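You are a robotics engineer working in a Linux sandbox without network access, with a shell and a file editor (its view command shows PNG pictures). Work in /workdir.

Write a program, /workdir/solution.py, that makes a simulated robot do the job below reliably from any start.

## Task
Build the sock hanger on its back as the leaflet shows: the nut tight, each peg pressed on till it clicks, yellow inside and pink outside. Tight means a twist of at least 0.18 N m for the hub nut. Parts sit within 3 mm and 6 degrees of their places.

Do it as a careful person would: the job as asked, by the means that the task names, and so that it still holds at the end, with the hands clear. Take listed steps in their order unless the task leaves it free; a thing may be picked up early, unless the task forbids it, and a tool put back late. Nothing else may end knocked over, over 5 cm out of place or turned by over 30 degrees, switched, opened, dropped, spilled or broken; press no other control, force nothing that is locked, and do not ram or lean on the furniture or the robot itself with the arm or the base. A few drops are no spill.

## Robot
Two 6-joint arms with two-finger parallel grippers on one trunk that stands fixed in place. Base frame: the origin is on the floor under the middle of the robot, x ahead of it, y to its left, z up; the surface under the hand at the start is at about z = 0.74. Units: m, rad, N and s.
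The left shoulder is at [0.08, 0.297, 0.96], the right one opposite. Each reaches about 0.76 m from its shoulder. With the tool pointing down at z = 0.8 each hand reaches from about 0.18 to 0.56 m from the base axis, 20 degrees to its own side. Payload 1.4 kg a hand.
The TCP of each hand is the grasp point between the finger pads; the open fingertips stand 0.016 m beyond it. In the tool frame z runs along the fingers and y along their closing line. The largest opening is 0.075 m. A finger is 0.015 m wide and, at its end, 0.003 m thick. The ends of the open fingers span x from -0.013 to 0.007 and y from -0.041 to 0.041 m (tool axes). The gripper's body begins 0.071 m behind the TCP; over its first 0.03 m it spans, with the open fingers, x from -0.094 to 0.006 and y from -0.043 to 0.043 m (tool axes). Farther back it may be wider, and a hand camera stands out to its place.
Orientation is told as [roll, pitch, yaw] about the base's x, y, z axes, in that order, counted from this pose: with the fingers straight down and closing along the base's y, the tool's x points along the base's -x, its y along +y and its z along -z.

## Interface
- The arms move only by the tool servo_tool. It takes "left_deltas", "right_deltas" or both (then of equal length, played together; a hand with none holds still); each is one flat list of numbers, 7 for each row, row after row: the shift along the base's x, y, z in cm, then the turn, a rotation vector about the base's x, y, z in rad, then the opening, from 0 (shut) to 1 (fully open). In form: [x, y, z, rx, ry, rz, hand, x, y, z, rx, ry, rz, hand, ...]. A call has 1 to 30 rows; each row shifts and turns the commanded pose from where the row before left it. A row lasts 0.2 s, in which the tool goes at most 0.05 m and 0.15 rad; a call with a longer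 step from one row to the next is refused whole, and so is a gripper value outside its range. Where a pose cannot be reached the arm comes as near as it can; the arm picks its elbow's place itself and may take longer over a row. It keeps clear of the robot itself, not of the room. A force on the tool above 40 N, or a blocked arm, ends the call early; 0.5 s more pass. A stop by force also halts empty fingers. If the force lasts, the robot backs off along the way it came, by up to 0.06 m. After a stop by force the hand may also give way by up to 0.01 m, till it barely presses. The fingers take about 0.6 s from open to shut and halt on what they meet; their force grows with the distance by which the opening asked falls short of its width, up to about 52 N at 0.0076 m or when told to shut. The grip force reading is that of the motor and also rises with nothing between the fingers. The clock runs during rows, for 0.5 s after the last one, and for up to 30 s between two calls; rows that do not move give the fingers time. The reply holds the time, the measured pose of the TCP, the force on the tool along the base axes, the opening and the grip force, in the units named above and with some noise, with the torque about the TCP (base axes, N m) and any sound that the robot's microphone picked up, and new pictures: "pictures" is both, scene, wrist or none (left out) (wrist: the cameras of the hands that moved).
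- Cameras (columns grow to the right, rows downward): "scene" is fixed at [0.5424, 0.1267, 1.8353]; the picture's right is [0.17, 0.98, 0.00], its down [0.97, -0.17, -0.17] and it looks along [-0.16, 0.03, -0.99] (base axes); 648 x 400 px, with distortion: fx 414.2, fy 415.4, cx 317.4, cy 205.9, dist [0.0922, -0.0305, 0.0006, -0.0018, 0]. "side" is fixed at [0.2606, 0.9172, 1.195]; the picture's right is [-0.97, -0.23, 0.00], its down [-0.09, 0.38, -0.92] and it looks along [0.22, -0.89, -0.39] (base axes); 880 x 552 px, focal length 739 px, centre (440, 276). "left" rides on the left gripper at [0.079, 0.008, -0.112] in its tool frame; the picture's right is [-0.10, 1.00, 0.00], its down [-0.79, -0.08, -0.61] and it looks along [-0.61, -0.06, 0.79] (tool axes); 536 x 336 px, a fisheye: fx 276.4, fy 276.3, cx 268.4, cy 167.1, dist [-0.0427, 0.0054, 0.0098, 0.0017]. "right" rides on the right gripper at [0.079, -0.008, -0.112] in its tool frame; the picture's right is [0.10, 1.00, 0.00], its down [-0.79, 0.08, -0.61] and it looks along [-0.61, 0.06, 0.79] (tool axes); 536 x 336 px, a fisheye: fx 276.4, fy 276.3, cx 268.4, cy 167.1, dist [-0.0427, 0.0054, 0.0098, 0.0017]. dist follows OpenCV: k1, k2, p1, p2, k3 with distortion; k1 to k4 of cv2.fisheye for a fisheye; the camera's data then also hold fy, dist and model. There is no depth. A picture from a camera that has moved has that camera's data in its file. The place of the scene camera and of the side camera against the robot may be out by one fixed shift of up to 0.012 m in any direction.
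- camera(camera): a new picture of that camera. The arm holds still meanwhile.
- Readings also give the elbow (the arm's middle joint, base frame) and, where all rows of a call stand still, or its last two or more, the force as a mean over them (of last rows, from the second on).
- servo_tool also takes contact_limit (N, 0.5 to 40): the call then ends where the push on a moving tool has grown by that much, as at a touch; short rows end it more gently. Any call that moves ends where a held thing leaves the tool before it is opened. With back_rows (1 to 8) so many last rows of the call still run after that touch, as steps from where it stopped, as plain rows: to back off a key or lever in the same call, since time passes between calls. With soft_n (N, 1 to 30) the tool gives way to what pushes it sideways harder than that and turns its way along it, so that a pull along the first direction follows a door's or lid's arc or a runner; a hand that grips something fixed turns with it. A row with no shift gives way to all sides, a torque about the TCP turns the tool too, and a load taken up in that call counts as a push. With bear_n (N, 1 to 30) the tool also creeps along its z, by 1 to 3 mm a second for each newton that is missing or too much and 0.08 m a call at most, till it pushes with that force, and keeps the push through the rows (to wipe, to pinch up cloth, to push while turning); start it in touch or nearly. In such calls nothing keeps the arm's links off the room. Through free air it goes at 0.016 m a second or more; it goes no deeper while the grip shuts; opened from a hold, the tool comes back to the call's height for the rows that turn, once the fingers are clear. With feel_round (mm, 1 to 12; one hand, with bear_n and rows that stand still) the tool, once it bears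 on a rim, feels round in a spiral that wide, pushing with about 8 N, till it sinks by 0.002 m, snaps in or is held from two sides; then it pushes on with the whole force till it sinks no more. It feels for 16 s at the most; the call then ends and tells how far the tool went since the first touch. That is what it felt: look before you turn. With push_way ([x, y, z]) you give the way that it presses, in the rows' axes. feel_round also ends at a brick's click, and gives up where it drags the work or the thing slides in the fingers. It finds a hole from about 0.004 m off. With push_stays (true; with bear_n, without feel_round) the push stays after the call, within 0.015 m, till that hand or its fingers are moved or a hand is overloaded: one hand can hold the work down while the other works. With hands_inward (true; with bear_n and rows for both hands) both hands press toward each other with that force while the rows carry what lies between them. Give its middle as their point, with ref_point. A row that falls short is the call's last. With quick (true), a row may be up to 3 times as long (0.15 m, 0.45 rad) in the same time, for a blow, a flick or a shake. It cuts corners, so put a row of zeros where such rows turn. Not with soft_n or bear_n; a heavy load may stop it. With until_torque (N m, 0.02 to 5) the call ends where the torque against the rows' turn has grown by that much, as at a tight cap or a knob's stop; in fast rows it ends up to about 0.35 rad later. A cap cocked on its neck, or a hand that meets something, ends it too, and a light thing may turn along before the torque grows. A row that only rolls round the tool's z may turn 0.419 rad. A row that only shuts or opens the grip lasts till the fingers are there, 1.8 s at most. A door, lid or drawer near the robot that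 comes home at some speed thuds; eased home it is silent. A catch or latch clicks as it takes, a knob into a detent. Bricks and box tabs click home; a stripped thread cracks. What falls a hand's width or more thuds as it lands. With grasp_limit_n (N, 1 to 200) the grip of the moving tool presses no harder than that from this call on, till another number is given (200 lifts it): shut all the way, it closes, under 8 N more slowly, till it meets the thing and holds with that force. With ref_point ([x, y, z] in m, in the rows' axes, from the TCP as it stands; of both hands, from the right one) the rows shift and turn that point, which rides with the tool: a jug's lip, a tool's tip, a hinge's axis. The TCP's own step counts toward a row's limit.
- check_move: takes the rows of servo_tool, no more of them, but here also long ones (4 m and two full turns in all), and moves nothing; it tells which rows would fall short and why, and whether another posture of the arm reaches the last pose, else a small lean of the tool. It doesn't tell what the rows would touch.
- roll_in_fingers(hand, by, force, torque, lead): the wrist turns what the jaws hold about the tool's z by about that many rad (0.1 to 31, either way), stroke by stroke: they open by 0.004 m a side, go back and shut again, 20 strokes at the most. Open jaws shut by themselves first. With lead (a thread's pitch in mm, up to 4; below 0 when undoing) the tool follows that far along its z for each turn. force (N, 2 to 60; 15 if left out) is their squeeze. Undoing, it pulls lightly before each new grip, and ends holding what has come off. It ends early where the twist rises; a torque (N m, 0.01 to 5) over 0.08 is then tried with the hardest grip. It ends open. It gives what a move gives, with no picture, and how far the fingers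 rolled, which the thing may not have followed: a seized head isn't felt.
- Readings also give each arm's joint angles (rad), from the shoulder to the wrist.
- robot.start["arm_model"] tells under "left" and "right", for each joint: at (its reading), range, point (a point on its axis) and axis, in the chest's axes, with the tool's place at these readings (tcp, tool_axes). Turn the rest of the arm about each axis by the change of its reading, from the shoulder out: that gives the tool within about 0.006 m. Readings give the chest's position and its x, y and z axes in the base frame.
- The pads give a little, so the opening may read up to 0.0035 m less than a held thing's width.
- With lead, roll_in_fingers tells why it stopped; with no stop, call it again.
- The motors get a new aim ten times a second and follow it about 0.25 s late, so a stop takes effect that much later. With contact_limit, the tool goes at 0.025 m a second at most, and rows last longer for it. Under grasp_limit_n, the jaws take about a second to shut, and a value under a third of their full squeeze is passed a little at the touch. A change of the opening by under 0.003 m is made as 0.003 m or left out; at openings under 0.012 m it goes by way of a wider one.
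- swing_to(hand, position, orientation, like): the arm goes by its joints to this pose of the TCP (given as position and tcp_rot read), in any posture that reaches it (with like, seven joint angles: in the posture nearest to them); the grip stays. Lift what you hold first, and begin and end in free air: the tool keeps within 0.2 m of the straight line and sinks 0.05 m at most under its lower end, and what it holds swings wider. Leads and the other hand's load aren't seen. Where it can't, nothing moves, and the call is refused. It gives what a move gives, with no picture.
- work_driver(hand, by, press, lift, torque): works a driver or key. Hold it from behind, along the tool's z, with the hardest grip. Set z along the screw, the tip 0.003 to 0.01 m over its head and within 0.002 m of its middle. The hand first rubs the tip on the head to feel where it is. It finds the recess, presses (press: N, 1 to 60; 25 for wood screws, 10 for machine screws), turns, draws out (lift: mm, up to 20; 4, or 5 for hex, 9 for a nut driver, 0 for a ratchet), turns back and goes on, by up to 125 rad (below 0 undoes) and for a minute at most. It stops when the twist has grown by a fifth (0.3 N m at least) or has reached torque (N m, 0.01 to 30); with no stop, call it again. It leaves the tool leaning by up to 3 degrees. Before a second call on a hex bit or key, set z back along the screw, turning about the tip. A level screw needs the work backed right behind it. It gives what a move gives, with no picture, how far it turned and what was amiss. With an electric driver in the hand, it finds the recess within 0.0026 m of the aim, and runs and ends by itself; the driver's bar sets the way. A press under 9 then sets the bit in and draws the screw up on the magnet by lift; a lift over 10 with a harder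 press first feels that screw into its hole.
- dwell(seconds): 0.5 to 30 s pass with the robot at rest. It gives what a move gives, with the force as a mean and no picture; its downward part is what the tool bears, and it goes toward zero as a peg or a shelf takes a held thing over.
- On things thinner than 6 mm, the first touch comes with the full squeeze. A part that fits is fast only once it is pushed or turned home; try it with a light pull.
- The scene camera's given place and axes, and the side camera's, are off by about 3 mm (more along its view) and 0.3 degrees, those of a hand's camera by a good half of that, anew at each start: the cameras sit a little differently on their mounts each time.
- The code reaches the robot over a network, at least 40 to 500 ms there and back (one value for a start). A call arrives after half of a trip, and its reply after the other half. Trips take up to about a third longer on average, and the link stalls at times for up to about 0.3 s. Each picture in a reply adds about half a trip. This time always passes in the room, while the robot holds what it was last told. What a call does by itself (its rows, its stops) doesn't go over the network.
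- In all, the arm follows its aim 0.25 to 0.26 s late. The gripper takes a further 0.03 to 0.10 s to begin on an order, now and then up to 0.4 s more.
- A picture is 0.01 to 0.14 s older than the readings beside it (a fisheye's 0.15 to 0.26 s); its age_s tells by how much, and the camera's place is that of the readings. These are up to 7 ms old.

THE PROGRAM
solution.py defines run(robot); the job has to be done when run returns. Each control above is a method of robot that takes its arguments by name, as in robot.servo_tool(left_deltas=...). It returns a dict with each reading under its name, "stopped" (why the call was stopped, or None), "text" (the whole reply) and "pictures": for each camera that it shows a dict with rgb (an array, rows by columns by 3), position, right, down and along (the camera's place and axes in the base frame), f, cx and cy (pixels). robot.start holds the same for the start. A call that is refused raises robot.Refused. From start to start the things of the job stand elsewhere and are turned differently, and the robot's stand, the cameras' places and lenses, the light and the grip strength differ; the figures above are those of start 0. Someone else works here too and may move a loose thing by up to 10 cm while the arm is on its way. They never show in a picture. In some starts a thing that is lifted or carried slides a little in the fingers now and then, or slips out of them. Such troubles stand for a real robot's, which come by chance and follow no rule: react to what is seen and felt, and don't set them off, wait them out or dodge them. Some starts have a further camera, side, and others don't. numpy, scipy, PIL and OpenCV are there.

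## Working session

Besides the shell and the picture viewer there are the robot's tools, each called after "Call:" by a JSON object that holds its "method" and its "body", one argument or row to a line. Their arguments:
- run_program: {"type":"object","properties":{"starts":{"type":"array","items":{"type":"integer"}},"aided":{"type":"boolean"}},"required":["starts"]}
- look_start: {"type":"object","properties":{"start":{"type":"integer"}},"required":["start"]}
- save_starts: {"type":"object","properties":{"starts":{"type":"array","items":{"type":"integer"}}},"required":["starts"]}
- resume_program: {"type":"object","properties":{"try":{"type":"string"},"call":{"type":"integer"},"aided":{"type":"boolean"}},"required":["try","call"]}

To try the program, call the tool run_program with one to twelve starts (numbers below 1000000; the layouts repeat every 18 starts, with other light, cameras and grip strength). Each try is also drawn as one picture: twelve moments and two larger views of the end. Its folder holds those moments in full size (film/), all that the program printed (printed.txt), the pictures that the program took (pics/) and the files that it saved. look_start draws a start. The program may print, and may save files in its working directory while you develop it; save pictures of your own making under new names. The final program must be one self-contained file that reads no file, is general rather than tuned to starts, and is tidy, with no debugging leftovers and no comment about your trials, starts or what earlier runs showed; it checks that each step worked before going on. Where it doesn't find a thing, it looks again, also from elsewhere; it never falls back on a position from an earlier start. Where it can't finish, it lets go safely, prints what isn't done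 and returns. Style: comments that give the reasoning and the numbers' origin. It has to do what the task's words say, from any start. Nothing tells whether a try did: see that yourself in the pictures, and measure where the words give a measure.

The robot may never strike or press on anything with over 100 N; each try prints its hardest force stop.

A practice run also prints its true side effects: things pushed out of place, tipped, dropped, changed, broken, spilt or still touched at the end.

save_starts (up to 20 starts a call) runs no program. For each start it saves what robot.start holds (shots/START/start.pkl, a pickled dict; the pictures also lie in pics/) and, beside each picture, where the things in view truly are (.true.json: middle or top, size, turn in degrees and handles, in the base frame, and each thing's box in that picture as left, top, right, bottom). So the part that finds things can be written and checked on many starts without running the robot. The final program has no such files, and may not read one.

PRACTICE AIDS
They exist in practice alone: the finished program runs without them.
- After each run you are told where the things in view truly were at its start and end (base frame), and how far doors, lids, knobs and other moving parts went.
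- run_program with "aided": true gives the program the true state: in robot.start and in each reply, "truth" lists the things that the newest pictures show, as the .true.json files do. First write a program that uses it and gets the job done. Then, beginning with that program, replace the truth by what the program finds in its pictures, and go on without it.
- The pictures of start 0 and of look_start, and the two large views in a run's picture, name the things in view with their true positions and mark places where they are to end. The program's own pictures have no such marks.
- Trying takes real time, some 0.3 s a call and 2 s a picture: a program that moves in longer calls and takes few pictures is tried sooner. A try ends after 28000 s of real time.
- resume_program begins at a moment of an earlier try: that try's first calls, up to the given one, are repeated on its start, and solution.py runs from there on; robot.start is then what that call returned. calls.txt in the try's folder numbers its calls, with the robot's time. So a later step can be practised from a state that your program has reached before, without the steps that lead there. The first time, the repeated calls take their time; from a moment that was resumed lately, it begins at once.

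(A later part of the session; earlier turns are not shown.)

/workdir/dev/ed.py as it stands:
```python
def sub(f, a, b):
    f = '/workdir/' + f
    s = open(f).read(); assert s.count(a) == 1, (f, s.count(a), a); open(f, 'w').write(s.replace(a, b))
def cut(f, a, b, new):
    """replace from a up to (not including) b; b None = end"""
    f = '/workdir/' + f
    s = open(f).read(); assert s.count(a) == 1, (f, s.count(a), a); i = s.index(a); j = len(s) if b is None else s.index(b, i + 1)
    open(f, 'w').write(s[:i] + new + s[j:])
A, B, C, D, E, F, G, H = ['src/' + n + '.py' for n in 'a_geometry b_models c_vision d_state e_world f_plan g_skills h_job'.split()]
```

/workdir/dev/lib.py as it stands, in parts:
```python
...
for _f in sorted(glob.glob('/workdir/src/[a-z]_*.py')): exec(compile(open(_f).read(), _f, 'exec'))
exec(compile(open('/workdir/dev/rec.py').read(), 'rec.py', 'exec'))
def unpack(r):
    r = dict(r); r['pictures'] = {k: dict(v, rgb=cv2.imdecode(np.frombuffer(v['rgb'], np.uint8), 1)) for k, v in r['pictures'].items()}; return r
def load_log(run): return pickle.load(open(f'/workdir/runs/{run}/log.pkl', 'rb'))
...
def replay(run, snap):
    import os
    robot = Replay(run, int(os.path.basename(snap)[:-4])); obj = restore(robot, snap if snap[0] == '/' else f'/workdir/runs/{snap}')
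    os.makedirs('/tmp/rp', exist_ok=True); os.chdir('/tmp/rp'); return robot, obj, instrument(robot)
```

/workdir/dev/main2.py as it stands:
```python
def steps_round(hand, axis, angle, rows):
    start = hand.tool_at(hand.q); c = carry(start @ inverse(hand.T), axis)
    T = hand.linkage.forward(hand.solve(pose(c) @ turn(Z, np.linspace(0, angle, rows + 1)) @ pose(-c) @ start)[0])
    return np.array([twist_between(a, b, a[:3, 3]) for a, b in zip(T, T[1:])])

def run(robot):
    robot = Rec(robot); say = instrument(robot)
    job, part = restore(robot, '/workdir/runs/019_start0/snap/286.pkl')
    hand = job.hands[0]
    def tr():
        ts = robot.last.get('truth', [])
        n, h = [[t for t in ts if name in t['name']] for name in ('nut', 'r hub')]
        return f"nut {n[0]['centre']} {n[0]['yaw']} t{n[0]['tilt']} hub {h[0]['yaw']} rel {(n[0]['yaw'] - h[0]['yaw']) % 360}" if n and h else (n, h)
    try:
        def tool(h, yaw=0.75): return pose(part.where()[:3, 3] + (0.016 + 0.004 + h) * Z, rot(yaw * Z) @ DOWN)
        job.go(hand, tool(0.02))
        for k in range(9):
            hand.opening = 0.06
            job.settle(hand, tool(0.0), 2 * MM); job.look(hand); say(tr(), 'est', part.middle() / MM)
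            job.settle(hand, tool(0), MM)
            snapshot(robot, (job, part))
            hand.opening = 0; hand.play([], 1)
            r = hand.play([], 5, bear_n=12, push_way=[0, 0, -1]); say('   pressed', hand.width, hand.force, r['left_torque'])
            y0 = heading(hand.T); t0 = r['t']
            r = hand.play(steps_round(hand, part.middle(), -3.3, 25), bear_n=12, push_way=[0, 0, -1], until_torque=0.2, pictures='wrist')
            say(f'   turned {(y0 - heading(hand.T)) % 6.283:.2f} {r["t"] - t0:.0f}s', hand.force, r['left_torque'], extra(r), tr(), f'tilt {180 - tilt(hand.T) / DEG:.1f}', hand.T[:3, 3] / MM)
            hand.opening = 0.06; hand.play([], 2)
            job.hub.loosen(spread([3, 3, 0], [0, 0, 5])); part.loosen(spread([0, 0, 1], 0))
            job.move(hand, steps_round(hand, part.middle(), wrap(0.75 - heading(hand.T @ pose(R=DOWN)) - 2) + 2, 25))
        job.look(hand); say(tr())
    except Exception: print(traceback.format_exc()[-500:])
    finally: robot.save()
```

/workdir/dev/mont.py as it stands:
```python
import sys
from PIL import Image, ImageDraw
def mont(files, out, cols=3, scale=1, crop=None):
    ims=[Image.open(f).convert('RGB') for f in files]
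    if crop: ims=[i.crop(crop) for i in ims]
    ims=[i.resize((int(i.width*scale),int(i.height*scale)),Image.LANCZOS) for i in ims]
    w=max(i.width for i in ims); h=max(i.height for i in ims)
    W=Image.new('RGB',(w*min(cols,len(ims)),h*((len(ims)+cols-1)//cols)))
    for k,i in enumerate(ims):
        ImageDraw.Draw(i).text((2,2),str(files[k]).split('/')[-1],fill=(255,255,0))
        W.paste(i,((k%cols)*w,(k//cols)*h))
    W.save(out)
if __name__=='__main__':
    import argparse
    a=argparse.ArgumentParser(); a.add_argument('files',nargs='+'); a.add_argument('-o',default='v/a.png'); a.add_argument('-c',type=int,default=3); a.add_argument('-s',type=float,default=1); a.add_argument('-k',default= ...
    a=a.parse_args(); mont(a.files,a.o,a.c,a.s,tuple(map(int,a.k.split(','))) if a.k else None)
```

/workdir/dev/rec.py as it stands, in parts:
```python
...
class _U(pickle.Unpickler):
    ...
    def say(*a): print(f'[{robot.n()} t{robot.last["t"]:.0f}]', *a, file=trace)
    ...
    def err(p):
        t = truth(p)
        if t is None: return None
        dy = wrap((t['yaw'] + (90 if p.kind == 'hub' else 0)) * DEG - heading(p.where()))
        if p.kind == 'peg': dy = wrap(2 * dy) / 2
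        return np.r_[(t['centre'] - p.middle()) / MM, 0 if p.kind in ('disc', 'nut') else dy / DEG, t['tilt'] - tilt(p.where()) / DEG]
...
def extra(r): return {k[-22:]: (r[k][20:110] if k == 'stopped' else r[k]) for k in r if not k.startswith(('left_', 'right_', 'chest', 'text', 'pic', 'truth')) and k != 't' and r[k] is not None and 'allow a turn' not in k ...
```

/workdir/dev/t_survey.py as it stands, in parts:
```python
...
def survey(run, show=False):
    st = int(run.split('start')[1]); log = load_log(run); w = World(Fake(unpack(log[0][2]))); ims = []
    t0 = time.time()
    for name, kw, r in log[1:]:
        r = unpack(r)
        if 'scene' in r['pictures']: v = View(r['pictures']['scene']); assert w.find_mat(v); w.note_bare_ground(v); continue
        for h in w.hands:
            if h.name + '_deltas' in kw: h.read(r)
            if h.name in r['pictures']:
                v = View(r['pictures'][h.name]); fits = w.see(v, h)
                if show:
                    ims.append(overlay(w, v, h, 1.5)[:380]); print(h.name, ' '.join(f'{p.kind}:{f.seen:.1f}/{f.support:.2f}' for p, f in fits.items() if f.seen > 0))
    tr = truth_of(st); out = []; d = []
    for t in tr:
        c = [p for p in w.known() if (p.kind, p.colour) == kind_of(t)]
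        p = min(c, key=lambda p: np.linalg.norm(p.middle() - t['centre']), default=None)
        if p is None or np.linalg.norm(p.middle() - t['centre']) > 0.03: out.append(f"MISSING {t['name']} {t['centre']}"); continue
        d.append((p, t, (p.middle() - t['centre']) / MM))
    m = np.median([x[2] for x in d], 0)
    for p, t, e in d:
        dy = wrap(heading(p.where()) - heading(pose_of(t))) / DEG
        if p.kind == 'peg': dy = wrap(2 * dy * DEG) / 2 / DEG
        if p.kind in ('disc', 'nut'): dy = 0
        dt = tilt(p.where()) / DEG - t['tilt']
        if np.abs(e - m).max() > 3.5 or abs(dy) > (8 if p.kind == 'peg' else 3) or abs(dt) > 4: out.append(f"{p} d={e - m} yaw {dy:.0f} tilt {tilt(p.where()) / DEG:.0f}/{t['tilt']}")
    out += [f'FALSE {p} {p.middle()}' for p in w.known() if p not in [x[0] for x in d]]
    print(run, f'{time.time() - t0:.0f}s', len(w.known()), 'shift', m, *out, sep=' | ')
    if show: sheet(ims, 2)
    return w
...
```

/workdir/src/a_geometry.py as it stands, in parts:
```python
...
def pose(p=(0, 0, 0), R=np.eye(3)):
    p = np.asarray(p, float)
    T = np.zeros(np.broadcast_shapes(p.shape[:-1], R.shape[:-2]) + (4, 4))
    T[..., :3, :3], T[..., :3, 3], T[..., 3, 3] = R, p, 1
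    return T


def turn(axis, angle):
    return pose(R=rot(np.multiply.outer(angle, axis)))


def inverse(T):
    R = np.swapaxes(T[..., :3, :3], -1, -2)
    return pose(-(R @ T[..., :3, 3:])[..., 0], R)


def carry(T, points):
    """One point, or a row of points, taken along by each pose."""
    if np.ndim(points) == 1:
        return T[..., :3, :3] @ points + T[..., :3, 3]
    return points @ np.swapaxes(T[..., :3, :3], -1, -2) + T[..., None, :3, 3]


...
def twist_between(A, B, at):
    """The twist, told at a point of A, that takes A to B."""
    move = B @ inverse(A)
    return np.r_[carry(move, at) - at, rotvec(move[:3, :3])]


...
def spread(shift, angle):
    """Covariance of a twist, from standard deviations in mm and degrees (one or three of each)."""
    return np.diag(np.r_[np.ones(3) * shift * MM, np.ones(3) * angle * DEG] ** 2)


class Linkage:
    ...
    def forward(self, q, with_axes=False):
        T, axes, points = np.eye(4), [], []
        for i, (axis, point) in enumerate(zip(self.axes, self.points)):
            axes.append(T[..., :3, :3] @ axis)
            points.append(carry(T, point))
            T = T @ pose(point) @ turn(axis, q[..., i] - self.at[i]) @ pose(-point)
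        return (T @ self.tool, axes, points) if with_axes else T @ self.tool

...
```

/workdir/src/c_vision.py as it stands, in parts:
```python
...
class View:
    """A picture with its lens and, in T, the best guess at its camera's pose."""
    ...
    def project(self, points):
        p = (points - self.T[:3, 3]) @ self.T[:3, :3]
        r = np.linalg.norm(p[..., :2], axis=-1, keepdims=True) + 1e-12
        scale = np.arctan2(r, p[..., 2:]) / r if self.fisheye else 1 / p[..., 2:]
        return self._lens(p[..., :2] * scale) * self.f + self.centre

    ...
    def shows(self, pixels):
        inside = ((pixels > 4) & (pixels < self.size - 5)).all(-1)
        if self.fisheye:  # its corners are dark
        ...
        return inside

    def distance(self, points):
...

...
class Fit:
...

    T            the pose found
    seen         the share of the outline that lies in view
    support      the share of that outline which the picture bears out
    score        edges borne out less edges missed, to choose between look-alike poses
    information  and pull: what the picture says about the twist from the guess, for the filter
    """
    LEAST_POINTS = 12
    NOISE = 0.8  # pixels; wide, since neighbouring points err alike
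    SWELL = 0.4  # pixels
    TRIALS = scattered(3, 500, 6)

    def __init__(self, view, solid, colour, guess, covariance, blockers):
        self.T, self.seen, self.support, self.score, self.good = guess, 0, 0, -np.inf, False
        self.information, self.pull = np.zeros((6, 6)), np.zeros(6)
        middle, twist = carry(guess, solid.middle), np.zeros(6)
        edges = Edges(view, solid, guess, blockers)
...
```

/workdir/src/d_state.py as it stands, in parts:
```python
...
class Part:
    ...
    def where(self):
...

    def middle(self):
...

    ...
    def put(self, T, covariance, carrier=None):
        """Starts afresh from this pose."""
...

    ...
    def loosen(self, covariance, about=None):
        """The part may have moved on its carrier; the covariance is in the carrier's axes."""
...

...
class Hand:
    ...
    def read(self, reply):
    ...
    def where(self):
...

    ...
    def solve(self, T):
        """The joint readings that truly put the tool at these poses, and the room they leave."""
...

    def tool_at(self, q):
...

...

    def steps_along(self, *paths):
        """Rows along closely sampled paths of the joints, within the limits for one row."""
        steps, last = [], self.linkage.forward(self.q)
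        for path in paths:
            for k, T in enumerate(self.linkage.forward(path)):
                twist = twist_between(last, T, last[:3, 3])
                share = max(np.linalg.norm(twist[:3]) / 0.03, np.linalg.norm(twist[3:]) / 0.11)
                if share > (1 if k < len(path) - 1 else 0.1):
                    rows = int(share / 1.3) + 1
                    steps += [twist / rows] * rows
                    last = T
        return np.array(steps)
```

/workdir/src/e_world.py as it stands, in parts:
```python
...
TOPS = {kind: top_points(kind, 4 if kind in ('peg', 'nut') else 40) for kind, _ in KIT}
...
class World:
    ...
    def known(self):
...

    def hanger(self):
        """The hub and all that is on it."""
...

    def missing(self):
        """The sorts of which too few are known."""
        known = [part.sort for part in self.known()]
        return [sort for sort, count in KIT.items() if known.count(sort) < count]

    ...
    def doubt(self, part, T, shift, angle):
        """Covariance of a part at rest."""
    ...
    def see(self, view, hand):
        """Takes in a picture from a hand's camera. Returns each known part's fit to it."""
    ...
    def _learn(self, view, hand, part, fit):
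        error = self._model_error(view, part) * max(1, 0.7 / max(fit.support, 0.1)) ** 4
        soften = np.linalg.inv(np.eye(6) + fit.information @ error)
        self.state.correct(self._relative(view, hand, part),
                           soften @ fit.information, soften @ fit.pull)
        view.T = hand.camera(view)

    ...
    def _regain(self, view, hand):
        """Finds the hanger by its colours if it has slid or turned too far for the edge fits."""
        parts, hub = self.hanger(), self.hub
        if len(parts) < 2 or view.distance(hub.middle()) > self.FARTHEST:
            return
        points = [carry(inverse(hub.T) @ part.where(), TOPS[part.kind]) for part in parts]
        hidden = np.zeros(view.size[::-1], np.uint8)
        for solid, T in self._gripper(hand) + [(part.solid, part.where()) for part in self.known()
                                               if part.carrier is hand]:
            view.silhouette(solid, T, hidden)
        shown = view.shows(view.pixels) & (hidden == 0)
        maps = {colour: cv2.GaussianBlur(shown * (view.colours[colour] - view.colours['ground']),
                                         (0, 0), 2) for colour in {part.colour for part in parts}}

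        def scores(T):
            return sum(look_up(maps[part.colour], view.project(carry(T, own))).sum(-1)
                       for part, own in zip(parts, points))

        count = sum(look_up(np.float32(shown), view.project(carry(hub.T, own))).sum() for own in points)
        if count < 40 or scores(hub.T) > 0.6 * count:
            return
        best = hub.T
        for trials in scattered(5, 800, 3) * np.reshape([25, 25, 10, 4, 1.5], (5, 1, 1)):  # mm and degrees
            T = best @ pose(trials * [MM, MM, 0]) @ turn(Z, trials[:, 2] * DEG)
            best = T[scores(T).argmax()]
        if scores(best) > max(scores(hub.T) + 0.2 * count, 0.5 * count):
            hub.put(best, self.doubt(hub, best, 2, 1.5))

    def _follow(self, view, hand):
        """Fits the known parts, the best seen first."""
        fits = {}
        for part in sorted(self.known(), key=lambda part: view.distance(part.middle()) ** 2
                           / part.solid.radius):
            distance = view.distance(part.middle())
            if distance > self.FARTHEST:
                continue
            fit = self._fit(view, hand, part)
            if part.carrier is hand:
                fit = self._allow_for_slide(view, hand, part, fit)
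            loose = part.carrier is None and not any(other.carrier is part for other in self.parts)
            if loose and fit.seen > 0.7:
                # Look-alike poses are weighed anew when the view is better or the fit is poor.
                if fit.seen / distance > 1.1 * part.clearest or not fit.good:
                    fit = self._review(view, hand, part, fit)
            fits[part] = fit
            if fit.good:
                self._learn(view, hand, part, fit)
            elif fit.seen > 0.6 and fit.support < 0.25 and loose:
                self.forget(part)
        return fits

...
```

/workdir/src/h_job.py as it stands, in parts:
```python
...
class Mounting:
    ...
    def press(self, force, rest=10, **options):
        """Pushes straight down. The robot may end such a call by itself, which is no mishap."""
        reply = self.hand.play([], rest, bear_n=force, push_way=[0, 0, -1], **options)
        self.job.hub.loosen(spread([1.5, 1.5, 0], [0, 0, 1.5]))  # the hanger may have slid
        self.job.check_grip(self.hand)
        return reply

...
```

Call:
{"method": "resume_program", "body": {
  "try": "019_start0",
  "call": 286,
  "aided": true
}}

```text
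start 0: the program ran to its end; ended at 938 s after 92 calls; force stops 0; side effects: none; picture: runs/021_start0/film.png
truly, at the start (base frame, m): hanger hub middle [0.435, 0.118, 0.766], turned -95.0 degrees; hanger arm middle [0.343, 0.228, 0.759], turned 167.0 degrees; hanger arm middle [0.424, 0.275, 0.759], turned 0.0 degrees; hanger arm middle [0.402, -0.036, 0.759], turned 103.0 degrees; hanger arm middle [0.424, -0.125, 0.759], turned 0.0 degrees; hanger hook middle [0.556, -0.16, 0.755], turned 73.0 degrees; clamp disc middle [0.647, 0.386, 0.746], turned -11.0 degrees; hub nut middle [0.544, 0.386, 0.754], turned -84.0 degrees; yellow hanger peg middle [0.42, 0.385, 0.78], turned -90.0 degrees; yellow hanger peg middle [0.48, 0.445, 0.78], turned -90.0 degrees; yellow hanger peg middle [0.42, -0.185, 0.78], turned -90.0 degrees; yellow hanger peg middle [0.48, -0.245, 0.78], turned -90.0 degrees; pink hanger peg middle [0.48, 0.385, 0.78], turned -90.0 degrees; pink hanger peg middle [0.42, 0.445, 0.78], turned -90.0 degrees; pink hanger peg middle [0.48, -0.185, 0.78], turned -90.0 degrees; pink hanger peg middle [0.42, -0.245, 0.78], turned -90.0 degrees
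truly, at the end (base frame, m): hanger hub middle [0.433, 0.017, 0.767], turned -103.0 degrees; hanger arm middle [0.385, 0.095, 0.759], turned 120.0 degrees; hanger arm middle [0.508, 0.068, 0.759], turned 35.0 degrees; hanger arm middle [0.355, -0.03, 0.759], turned -150.0 degrees; hanger arm middle [0.484, -0.058, 0.759], turned -54.0 degrees; hanger hook middle [0.503, 0.003, 0.755], turned -9.0 degrees; clamp disc middle [0.432, 0.017, 0.769], turned -65.0 degrees; hub nut middle [0.432, 0.017, 0.783], turned -150.0 degrees; yellow hanger peg middle [0.42, 0.385, 0.78], turned -90.0 degrees; yellow hanger peg middle [0.48, 0.445, 0.78], turned -90.0 degrees; yellow hanger peg middle [0.42, -0.185, 0.78], turned -90.0 degrees; yellow hanger peg middle [0.48, -0.245, 0.78], turned -90.0 degrees; pink hanger peg middle [0.48, 0.385, 0.78], turned -90.0 degrees; pink hanger peg middle [0.42, 0.445, 0.78], turned -90.0 degrees; pink hanger peg middle [0.48, -0.185, 0.78], turned -90.0 degrees; pink hanger peg middle [0.42, -0.245, 0.78], turned -90.0 degrees
```

```bash
cd /workdir; grep -v ' see ' runs/021_start0/trace.txt | cut -c1-330; ls runs/021_start0/snap
```

```text
[290 t742] nut [0.468, 0.047, 0.787] -84.0 t0 hub -101.0 rel 17.0 est [462.26  44.63 788.41]
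[294 t748]    pressed 0.0244 [ 2.65 -1.21 10.92] [0.38, 0.11, -0.04]
[295 t754]    turned 3.29 6s [-0.5 -2.2 15.7] [-0.07, 0.17, 0.1] {} nut [0.468, 0.047, 0.786] 89.0 t0 hub -101.0 rel 190.0 tilt 1.2 [464.9   46.74 799.55]
[299 t763] nut [0.468, 0.047, 0.786] 89.0 t0 hub -101.0 rel 190.0 est [463.26  45.19 787.11]
[304 t769]    pressed 0.0248 [0.47 0.12 9.59] [0.39, 0.14, 0.01]
[305 t776]    turned 3.29 6s [ 0.  -1.4 16.7] [-0.13, 0.39, 0.05] {} nut [0.467, 0.048, 0.786] -99.0 t0 hub -101.0 rel 2.0 tilt 0.7 [463.68  47.73 795.68]
[309 t784] nut [0.467, 0.048, 0.786] -99.0 t0 hub -101.0 rel 2.0 est [462.87  46.24 786.68]
[312 t789]    pressed 0.0244 [ 2.77 -1.34 10.55] [0.42, 0.11, -0.02]
[313 t795]    turned 3.29 6s [-1.5 -2.2 15.5] [-0.03, 0.3, 0.09] {} nut [0.467, 0.048, 0.785] 71.0 t0 hub -101.0 rel 172.0 tilt 0.5 [463.15  47.45 797.81]
[317 t803] nut [0.467, 0.048, 0.785] 71.0 t0 hub -101.0 rel 172.0 est [463.15  46.87 785.84]
[321 t809]    pressed 0.0237 [ 2.96 -1.2  11.22] [0.39, 0.08, 0.0]
[322 t814]    turned 3.29 6s [-0.6 -2.6 16. ] [-0.01, 0.34, 0.06] {} nut [0.467, 0.048, 0.785] -121.0 t0 hub -101.0 rel 340.0 tilt 0.1 [464.33  48.62 797.01]
[326 t823] nut [0.467, 0.048, 0.785] -117.0 t0 hub -101.0 rel 344.0 est [462.76  46.5  785.44]
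[329 t828]    pressed 0.0233 [ 2.54 -0.95 10.39] [0.27, 0.14, 0.02]
[330 t834]    turned 3.29 6s [-0.8 -1.1 16. ] [-0.25, 0.05, 0.09] {} nut [0.466, 0.049, 0.784] 57.0 t0 hub -101.0 rel 158.0 tilt 0.8 [463.72  49.01 795.57]
[334 t842] nut [0.466, 0.049, 0.784] 57.0 t0 hub -101.0 rel 158.0 est [463.38  48.56 783.65]
[338 t848]    pressed 0.0241 [ 1.76 -0.48  9.86] [0.27, 0.14, 0.0]
[339 t853]    turned 3.30 6s [-1.1 -3.  15.2] [-0.1, 0.06, 0.07] {} nut [0.466, 0.05, 0.784] -127.0 t0 hub -101.0 rel 334.0 tilt 0.7 [462.33  49.32 792.67]
[343 t862] nut [0.466, 0.05, 0.784] -127.0 t0 hub -101.0 rel 334.0 est [463.57  50.2  782.32]
[350 t870]    pressed 0.0244 [ 1.66 -0.16 10.52] [0.32, 0.06, 0.03]
[351 t876]    turned 3.30 6s [-6.7  1.4 15. ] [-0.07, -0.05, 0.03] {} nut [0.466, 0.051, 0.783] 48.0 t0 hub -101.0 rel 149.0 tilt 0.3 [461.21  49.78 792.93]
[355 t884] nut [0.466, 0.051, 0.783] 48.0 t0 hub -101.0 rel 149.0 est [468.65  55.83 782.24]
[361 t893]    pressed 0.0 [0.22 1.07 8.8 ] [0.11, 0.14, -0.02]
[362 t900]    turned 3.30 7s [ 2.8 -4.  13.7] [0.01, 0.46, 0.15] {} nut [0.459, 0.046, 0.783] 28.0 t0 hub -101.0 rel 129.0 tilt 5.3 [486.45  45.1  778.29]
[368 t911] REGAIN [468.68  55.93 746.65] yaw -8 tilt 0 -> [430.55  15.81 746.53] yaw -13 tilt 0
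[368 t911] nut [0.433, 0.015, 0.783] 33.0 t0 hub -103.0 rel 136.0 est [429.57  13.75 784.46]
[374 t921]    pressed 0.0244 [ 2.99 -1.2  10.96] [0.38, 0.04, 0.02]
[375 t930]    turned 3.14 10s [-3.8  2.7  1.5] [-0.01, -0.01, 0.0] {'stopped': 'eft hand): the torque grew by the amount asked; the commanded pose is now the measured one', ' in row 25 (left hand)': 'the torque grew by the amount asked; the commanded pose is now the measured one'} nut [0.432, 0.017, 0.783] -150.0 t0 hub -103.0 r
[378 t938] REGAIN [429.46  13.81 746.5 ] yaw -16 tilt 0 -> [428.73  15.82 746.49] yaw -12 tilt 0
[378 t938] nut [0.432, 0.017, 0.783] -150.0 t0 hub -103.0 rel 313.0
292.pkl
302.pkl
310.pkl
319.pkl
327.pkl
336.pkl
348.pkl
359.pkl
372.pkl
```

```bash
cd /workdir; grep -A1 -B1 -e '^.355' runs/021_start0/trace.txt | cut -c1-250; python dev/mont.py runs/021_start0/ov/0343.jpg runs/021_start0/ov/0355.jpg runs/021_start0/ov/0368.jpg runs/021_start0/ov/0378.jpg -c 2 -s 0.75 -o v/a.png; cd dev; python - <<'EOF'
from lib import *
log = load_log('021_start0')
for n in range(349, 363):
    name, kw, r = log[n - 286]; d = np.reshape(kw.get('left_deltas'), (-1, 7))
    print(n, len(d), d[:, :6].sum(0), d[0, 6], np.array(r['left_position']) * 1000, r['left_tcp_rot'], r['left_width'], r['left_wrist_force'], extra(r))
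EOF
```

```text
[351 t876]    turned 3.30 6s [-6.7  1.4 15. ] [-0.07, -0.05, 0.03] {} nut [0.466, 0.051, 0.783] 48.0 t0 hub -101.0 rel 149.0 tilt 0.3 [461.21  49.78 792.93]
[355 t884]   see left 2.3s warm:0.2/0.93 warm:0.8/0.03 warm:0.8/0.20 thub:0.6/0.13 wdisc:0.8/0.05 warm:0.4/0.05 thook:0.2/0.13 rnut:1.0/0.11 ypeg:1.0/0.81 missing 16 []
[355 t884] nut [0.466, 0.051, 0.783] 48.0 t0 hub -101.0 rel 149.0 est [468.65  55.83 782.24]
[361 t893]    pressed 0.0 [0.22 1.07 8.8 ] [0.11, 0.14, -0.02]
349 1 [0. 0. 0. 0. 0. 0.] 0.0 [466.1  41.8 800.8] [-0.066, -0.024, 0.771] 0.0244 [1.8, -1.0, 1.4] {}
350 5 [0. 0. 0. 0. 0. 0.] 0.0 [465.8  41.7 798.5] [-0.068, -0.019, 0.771] 0.0244 [1.8, 0.2, 11.9] {}
351 25 [-0.44 -0.03  0.2   0.17 -0.12 -3.29] 0.0 [459.4  40.3 798.5] [0.065, 0.012, -2.526] 0.0241 [-6.7, 1.4, 15.0] {}
352 2 [0. 0. 0. 0. 0. 0.] 0.8 [461.   41.2 792.7] [0.068, 0.014, -2.529] 0.0599 [-2.5, 0.8, 1.7] {}
353 25 [ 0.52  0.   -0.22 -0.17  0.12  3.29] 0.8 [465.7  41.4 786.9] [-0.061, -0.022, 0.768] 0.0599 [-4.2, 2.8, 0.0] {}
354 1 [-0.01  0.04  1.19 -0.   -0.    0.  ] 0.8 [466.9  42.4 799.4] [-0.063, -0.023, 0.773] 0.0599 [-4.8, 2.4, 0.1] {}
355 1 [0. 0. 0. 0. 0. 0.] 0.8 [467.3  41.7 800. ] [-0.065, -0.023, 0.773] 0.0599 [-1.2, -0.3, -1.3] {}
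356 1 [ 0.35  0.64 -0.1   0.    0.    0.  ] 0.8 [470.8  47.7 800.3] [-0.065, -0.025, 0.778] 0.0599 [2.9, -1.8, -0.5] {}
357 1 [ 0.    0.02 -0.08 -0.    0.   -0.  ] 0.8 [469.3  47.9 798.5] [-0.061, -0.023, 0.778] 0.0599 [3.1, -2.1, -0.3] {}
358 1 [ 0.09  0.01  0.03 -0.   -0.   -0.  ] 0.8 [470.8  47.7 800. ] [-0.065, -0.025, 0.778] 0.0599 [-6.7, 3.5, 0.5] {}
359 1 [ 0.    0.02 -0.06 -0.    0.   -0.  ] 0.8 [470.6  47.3 799.6] [-0.065, -0.024, 0.776] 0.0599 [0.1, 0.6, 0.8] {}
360 1 [0. 0. 0. 0. 0. 0.] 0.0 [471.8  48.2 799.6] [-0.066, -0.026, 0.777] 0.0 [-4.1, 2.3, 1.1] {}
361 5 [0. 0. 0. 0. 0. 0.] 0.0 [470.7  47.2 792. ] [-0.068, -0.01, 0.773] 0.0 [3.5, 1.1, 11.6] {}
362 25 [-0.37  0.05  0.22  0.17 -0.12 -3.29] 0.0 [484.5  35.7 785.3] [0.148, 0.061, -2.526] 0.0 [2.8, -4.0, 13.7] {}
```

View /workdir/v/a.png

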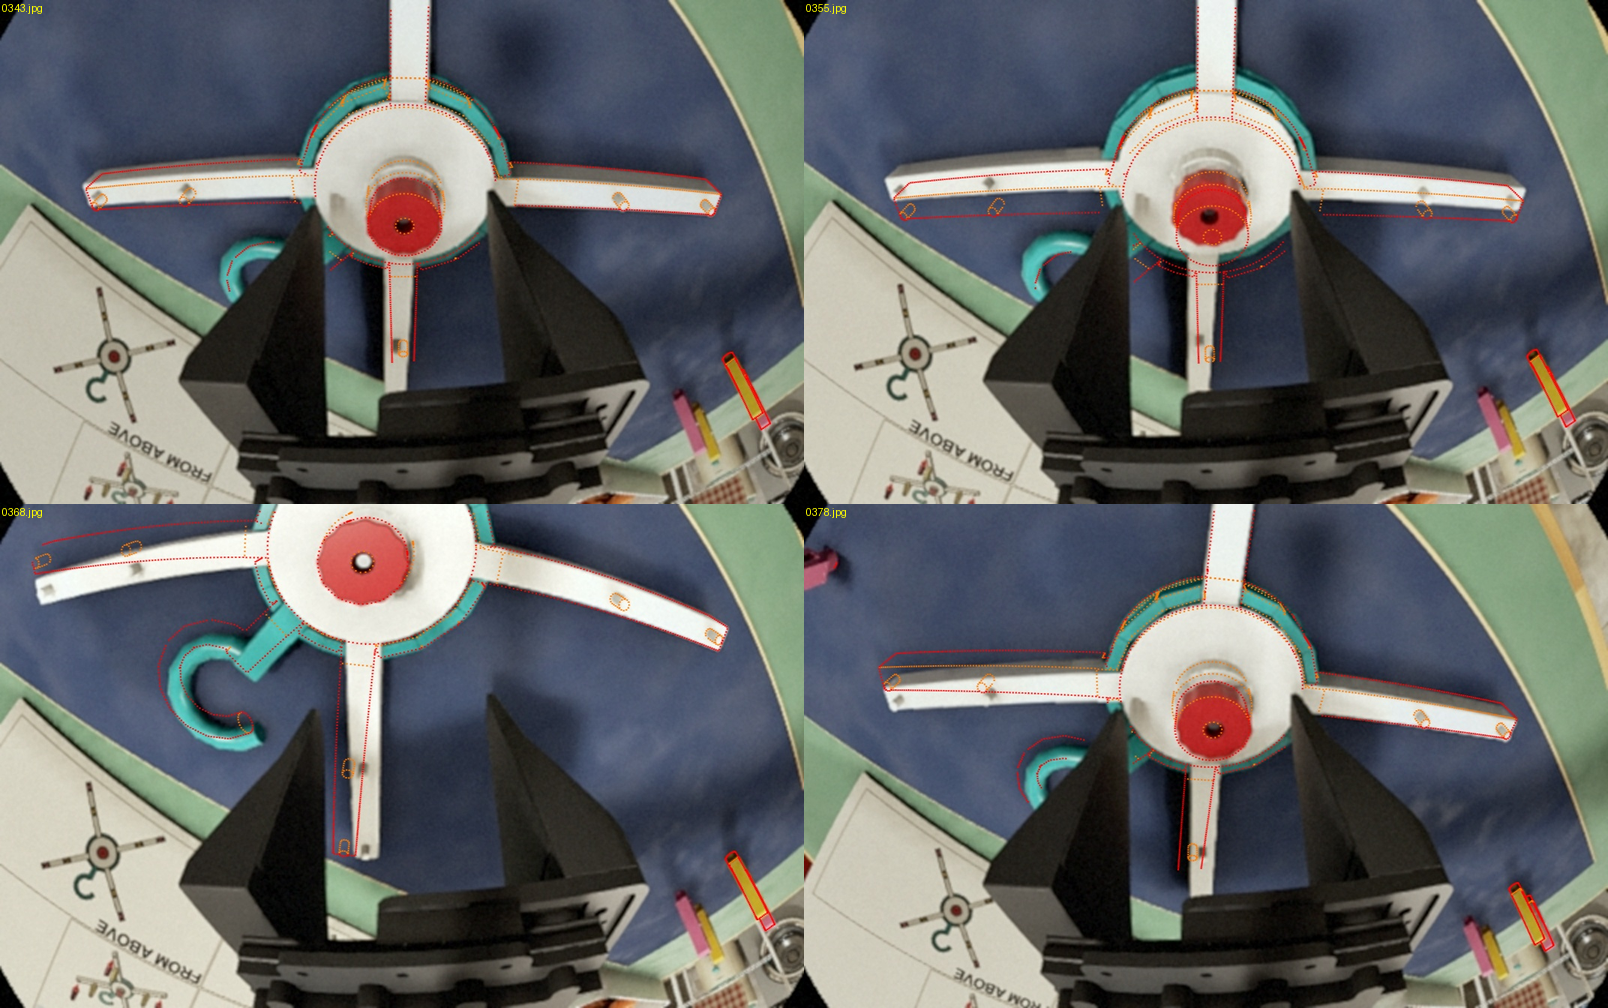

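```bash
cd /workdir/dev; python - <<'EOF'
from ed import *
sub(E, '''        for part in sorted(self.known(), key=lambda part: view.distance(part.middle()) ** 2
                           / part.solid.radius):
''', '''        def merit(part):
            shown = view.shows(view.project(carry(part.where(), TOPS[part.kind]))).mean()
            return shown ** 3 * min(part.solid.radius, 0.04) / view.distance(part.middle()) ** 2

        for part in sorted(self.known(), key=merit, reverse=True):
''')
sub(E, '''        """Fits the known parts, the best seen first."""
        fits = {}
''', '''        """Fits the known parts, the best seen first."""
        fits = {}

''')
sub(E, '''        soften = np.linalg.inv(np.eye(6) + fit.information @ error)
''', '''        # Neighbouring edge points err alike, so only about every sixth tells something new.
        soften = np.linalg.inv(6 * np.eye(6) + fit.information @ error)
''')
sub(C, "    NOISE = 0.8  # pixels; wide, since neighbouring points err alike", "    NOISE = 0.8  # pixels")
sub(E, '''    def missing(self):''', '''    def jolt(self, shift, angle):
        """The hanger may have slid and turned on the mat, and its arms swung in their slots."""
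        self.hub.loosen(spread([shift, shift, 0], [0, 0, angle]))
        for part in self.hanger():
            if part.kind in ('arm', 'hook'):
                part.loosen(spread(0, [0, 0, min(angle, 2.5)]), part.T[:3, 3])

    def missing(self):''')
sub(E, "            hub.put(best, self.doubt(hub, best, 2, 1.5))\n", "            hub.put(best, self.doubt(hub, best, 0, 0))\n            self.jolt(2.5, 2.5)\n")
sub(H, "self.job.hub.loosen(spread([1.5, 1.5, 0], [0, 0, 1.5]))  # the hanger may have slid", "self.job.world.jolt(1, 1)")
sub(D, '''    def steps_along(self''', '''    def steps_round(self, point, angle):
        """Rows that swing the tool about the true upright through a point."""
        start = self.tool_at(self.q)
        point = carry(start @ inverse(self.T), point)
        turns = turn(Z, np.linspace(0, angle, int(abs(angle) / 0.135) + 2))
        T = self.linkage.forward(self.solve(pose(point) @ turns @ pose(-point) @ start)[0])
        return np.array([twist_between(a, b, a[:3, 3]) for a, b in zip(T, T[1:])])

    def steps_along(self''')
EOF
cat > /tmp/a.py <<'EOF'
import sys; sys.path.insert(0, '/workdir/dev')
from lib import *
robot, (job, part), say = replay('021_start0', '021_start0/snap/292.pkl')
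hand = job.hands[0]; log = load_log('021_start0')
for n in range(293, 379):
    r = unpack(log[n - 286][2]); robot.k = n - 286; robot.last = r; hand.read(r)
    if 'until_torque' in log[n - 286][1]: job.world.jolt(3, 3); part.loosen(spread([0, 0, 1], 0)); continue
    if r['pictures']:
        fits = job.world.see(View(r['pictures']['left']), hand)
        print(n, ' '.join(f'{p.kind}:{f.seen:.1f}/{f.support:.2f}' for p, f in fits.items() if f.seen > 0), say.err(job.hub), say.err(part)[:3], [round(say.err(p)[3], 1) for p in job.world.hanger() if p.kind == 'arm'])
EOF
python /tmp/a.py; head -c 300 ../runs/021_start0/trace.txt; grep REGAIN /tmp/rp/trace.txt
```

```text
SNAPSHOT TIME 745.7 740.5
299 hub:0.6/0.71 disc:0.9/0.81 arm:0.8/0.86 arm:0.8/0.93 hook:0.3/0.57 arm:0.5/0.97 nut:1.0/0.71 peg:1.0/0.79 arm:0.2/0.97 [ 4.67  1.48  0.05 -0.67 -0.26] [ 4.46  1.57 -1.2 ] [np.float64(-0.1), np.float64(-0.1), np.float64(0.6), np.float64(-0.4)]
309 hub:0.6/0.68 disc:0.9/0.82 arm:0.8/0.90 arm:0.8/0.81 hook:0.3/0.61 arm:0.5/0.98 nut:1.0/0.68 peg:1.0/0.77 arm:0.2/0.97 [ 4.22  1.35  0.06 -0.07 -0.26] [ 4.04  1.43 -0.54] [np.float64(-0.3), np.float64(0.3), np.float64(-0.2), np.float64(-0.6)]
317 hub:0.6/0.64 disc:0.9/0.80 arm:0.8/0.94 arm:0.8/0.91 hook:0.3/0.56 arm:0.5/0.98 nut:1.0/0.74 peg:1.0/0.77 arm:0.2/0.97 [ 4.08  0.78  0.07  0.08 -0.26] [ 3.91  0.86 -0.97] [np.float64(-0.3), np.float64(-0.6), np.float64(0.1), np.float64(-0.3)]
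326 hub:0.6/0.58 disc:0.9/0.80 arm:0.8/0.93 arm:0.8/0.85 hook:0.3/0.59 arm:0.5/0.98 nut:1.0/0.73 peg:1.0/0.77 arm:0.2/0.97 [ 4.03  0.93  0.07  0.53 -0.27] [ 3.89  1.   -0.39] [np.float64(-0.2), np.float64(0.4), np.float64(0.1), np.float64(-0.1)]
334 hub:0.6/0.47 disc:0.9/0.79 arm:0.8/0.93 arm:0.8/0.92 hook:0.3/0.60 arm:0.5/0.97 nut:1.0/0.65 peg:1.0/0.77 arm:0.2/0.97 [ 3.48  1.09  0.08  0.61 -0.26] [ 3.37  1.14 -0.69] [np.float64(-0.2), np.float64(-0.2), np.float64(-0.1), np.float64(-0.0)]
343 hub:0.6/0.63 disc:0.8/0.81 arm:0.8/0.92 arm:0.8/0.84 hook:0.3/0.65 arm:0.5/0.98 nut:1.0/0.67 peg:1.0/0.80 arm:0.2/0.99 [ 3.62  0.9   0.09  0.38 -0.27] [ 3.53  0.95 -0.34] [np.float64(-0.2), np.float64(-0.8), np.float64(0.2), np.float64(0.2)]
355 hub:0.6/0.60 disc:0.9/0.81 arm:0.8/0.91 arm:0.8/0.90 hook:0.3/0.65 arm:0.5/0.97 nut:1.0/0.71 peg:1.0/0.81 arm:0.2/0.98 [ 4.07  1.55  0.1   0.91 -0.27] [ 3.99  1.59 -1.01] [np.float64(0.0), np.float64(-0.5), np.float64(0.5), np.float64(0.1)]
368 arm:0.8/0.81 hook:0.8/0.64 arm:0.8/0.79 arm:0.8/0.96 nut:1.0/0.74 disc:0.6/0.76 hub:0.4/0.60 peg:1.0/0.85 [ 3.5   0.72  0.21  0.17 -0.31] [ 3.43  0.75 -1.16] [np.float64(-0.4), np.float64(0.4), np.float64(-6.1), np.float64(-0.3)]
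378 hub:0.6/0.53 disc:0.9/0.80 arm:0.8/0.90 arm:0.8/0.84 hook:0.3/0.58 arm:0.4/0.98 nut:1.0/0.69 arm:0.2/0.96 [ 4.85  1.7   1.24 -0.22 -0.33] [ 3.81  1.74 -0.82] [np.float64(-0.4), np.float64(-0.1), np.float64(-0.9), np.float64(0.3)]
[290 t742]   see left 1.5s warm:0.2/0.97 warm:0.8/0.11 warm:0.8/0.93 thub:0.6/0.36 wdisc:0.8/0.56 warm:0.5/0.06 thook:0.2/0.50 rnut:1.0/0.63 ypeg:1.0/0.82 missing 16 []
[290 t742] nut [0.468, 0.047, 0.787] -84.0 t0 hub -101.0 rel 17.0 est [462.26  44.63 788.41]
[294 t748]    pressed 0.0244 [ 2.65 -1[372 t911] REGAIN [462.02  49.43 746.65] yaw -12 tilt 0 -> [430.35  17.88 746.53] yaw -15 tilt 0
```

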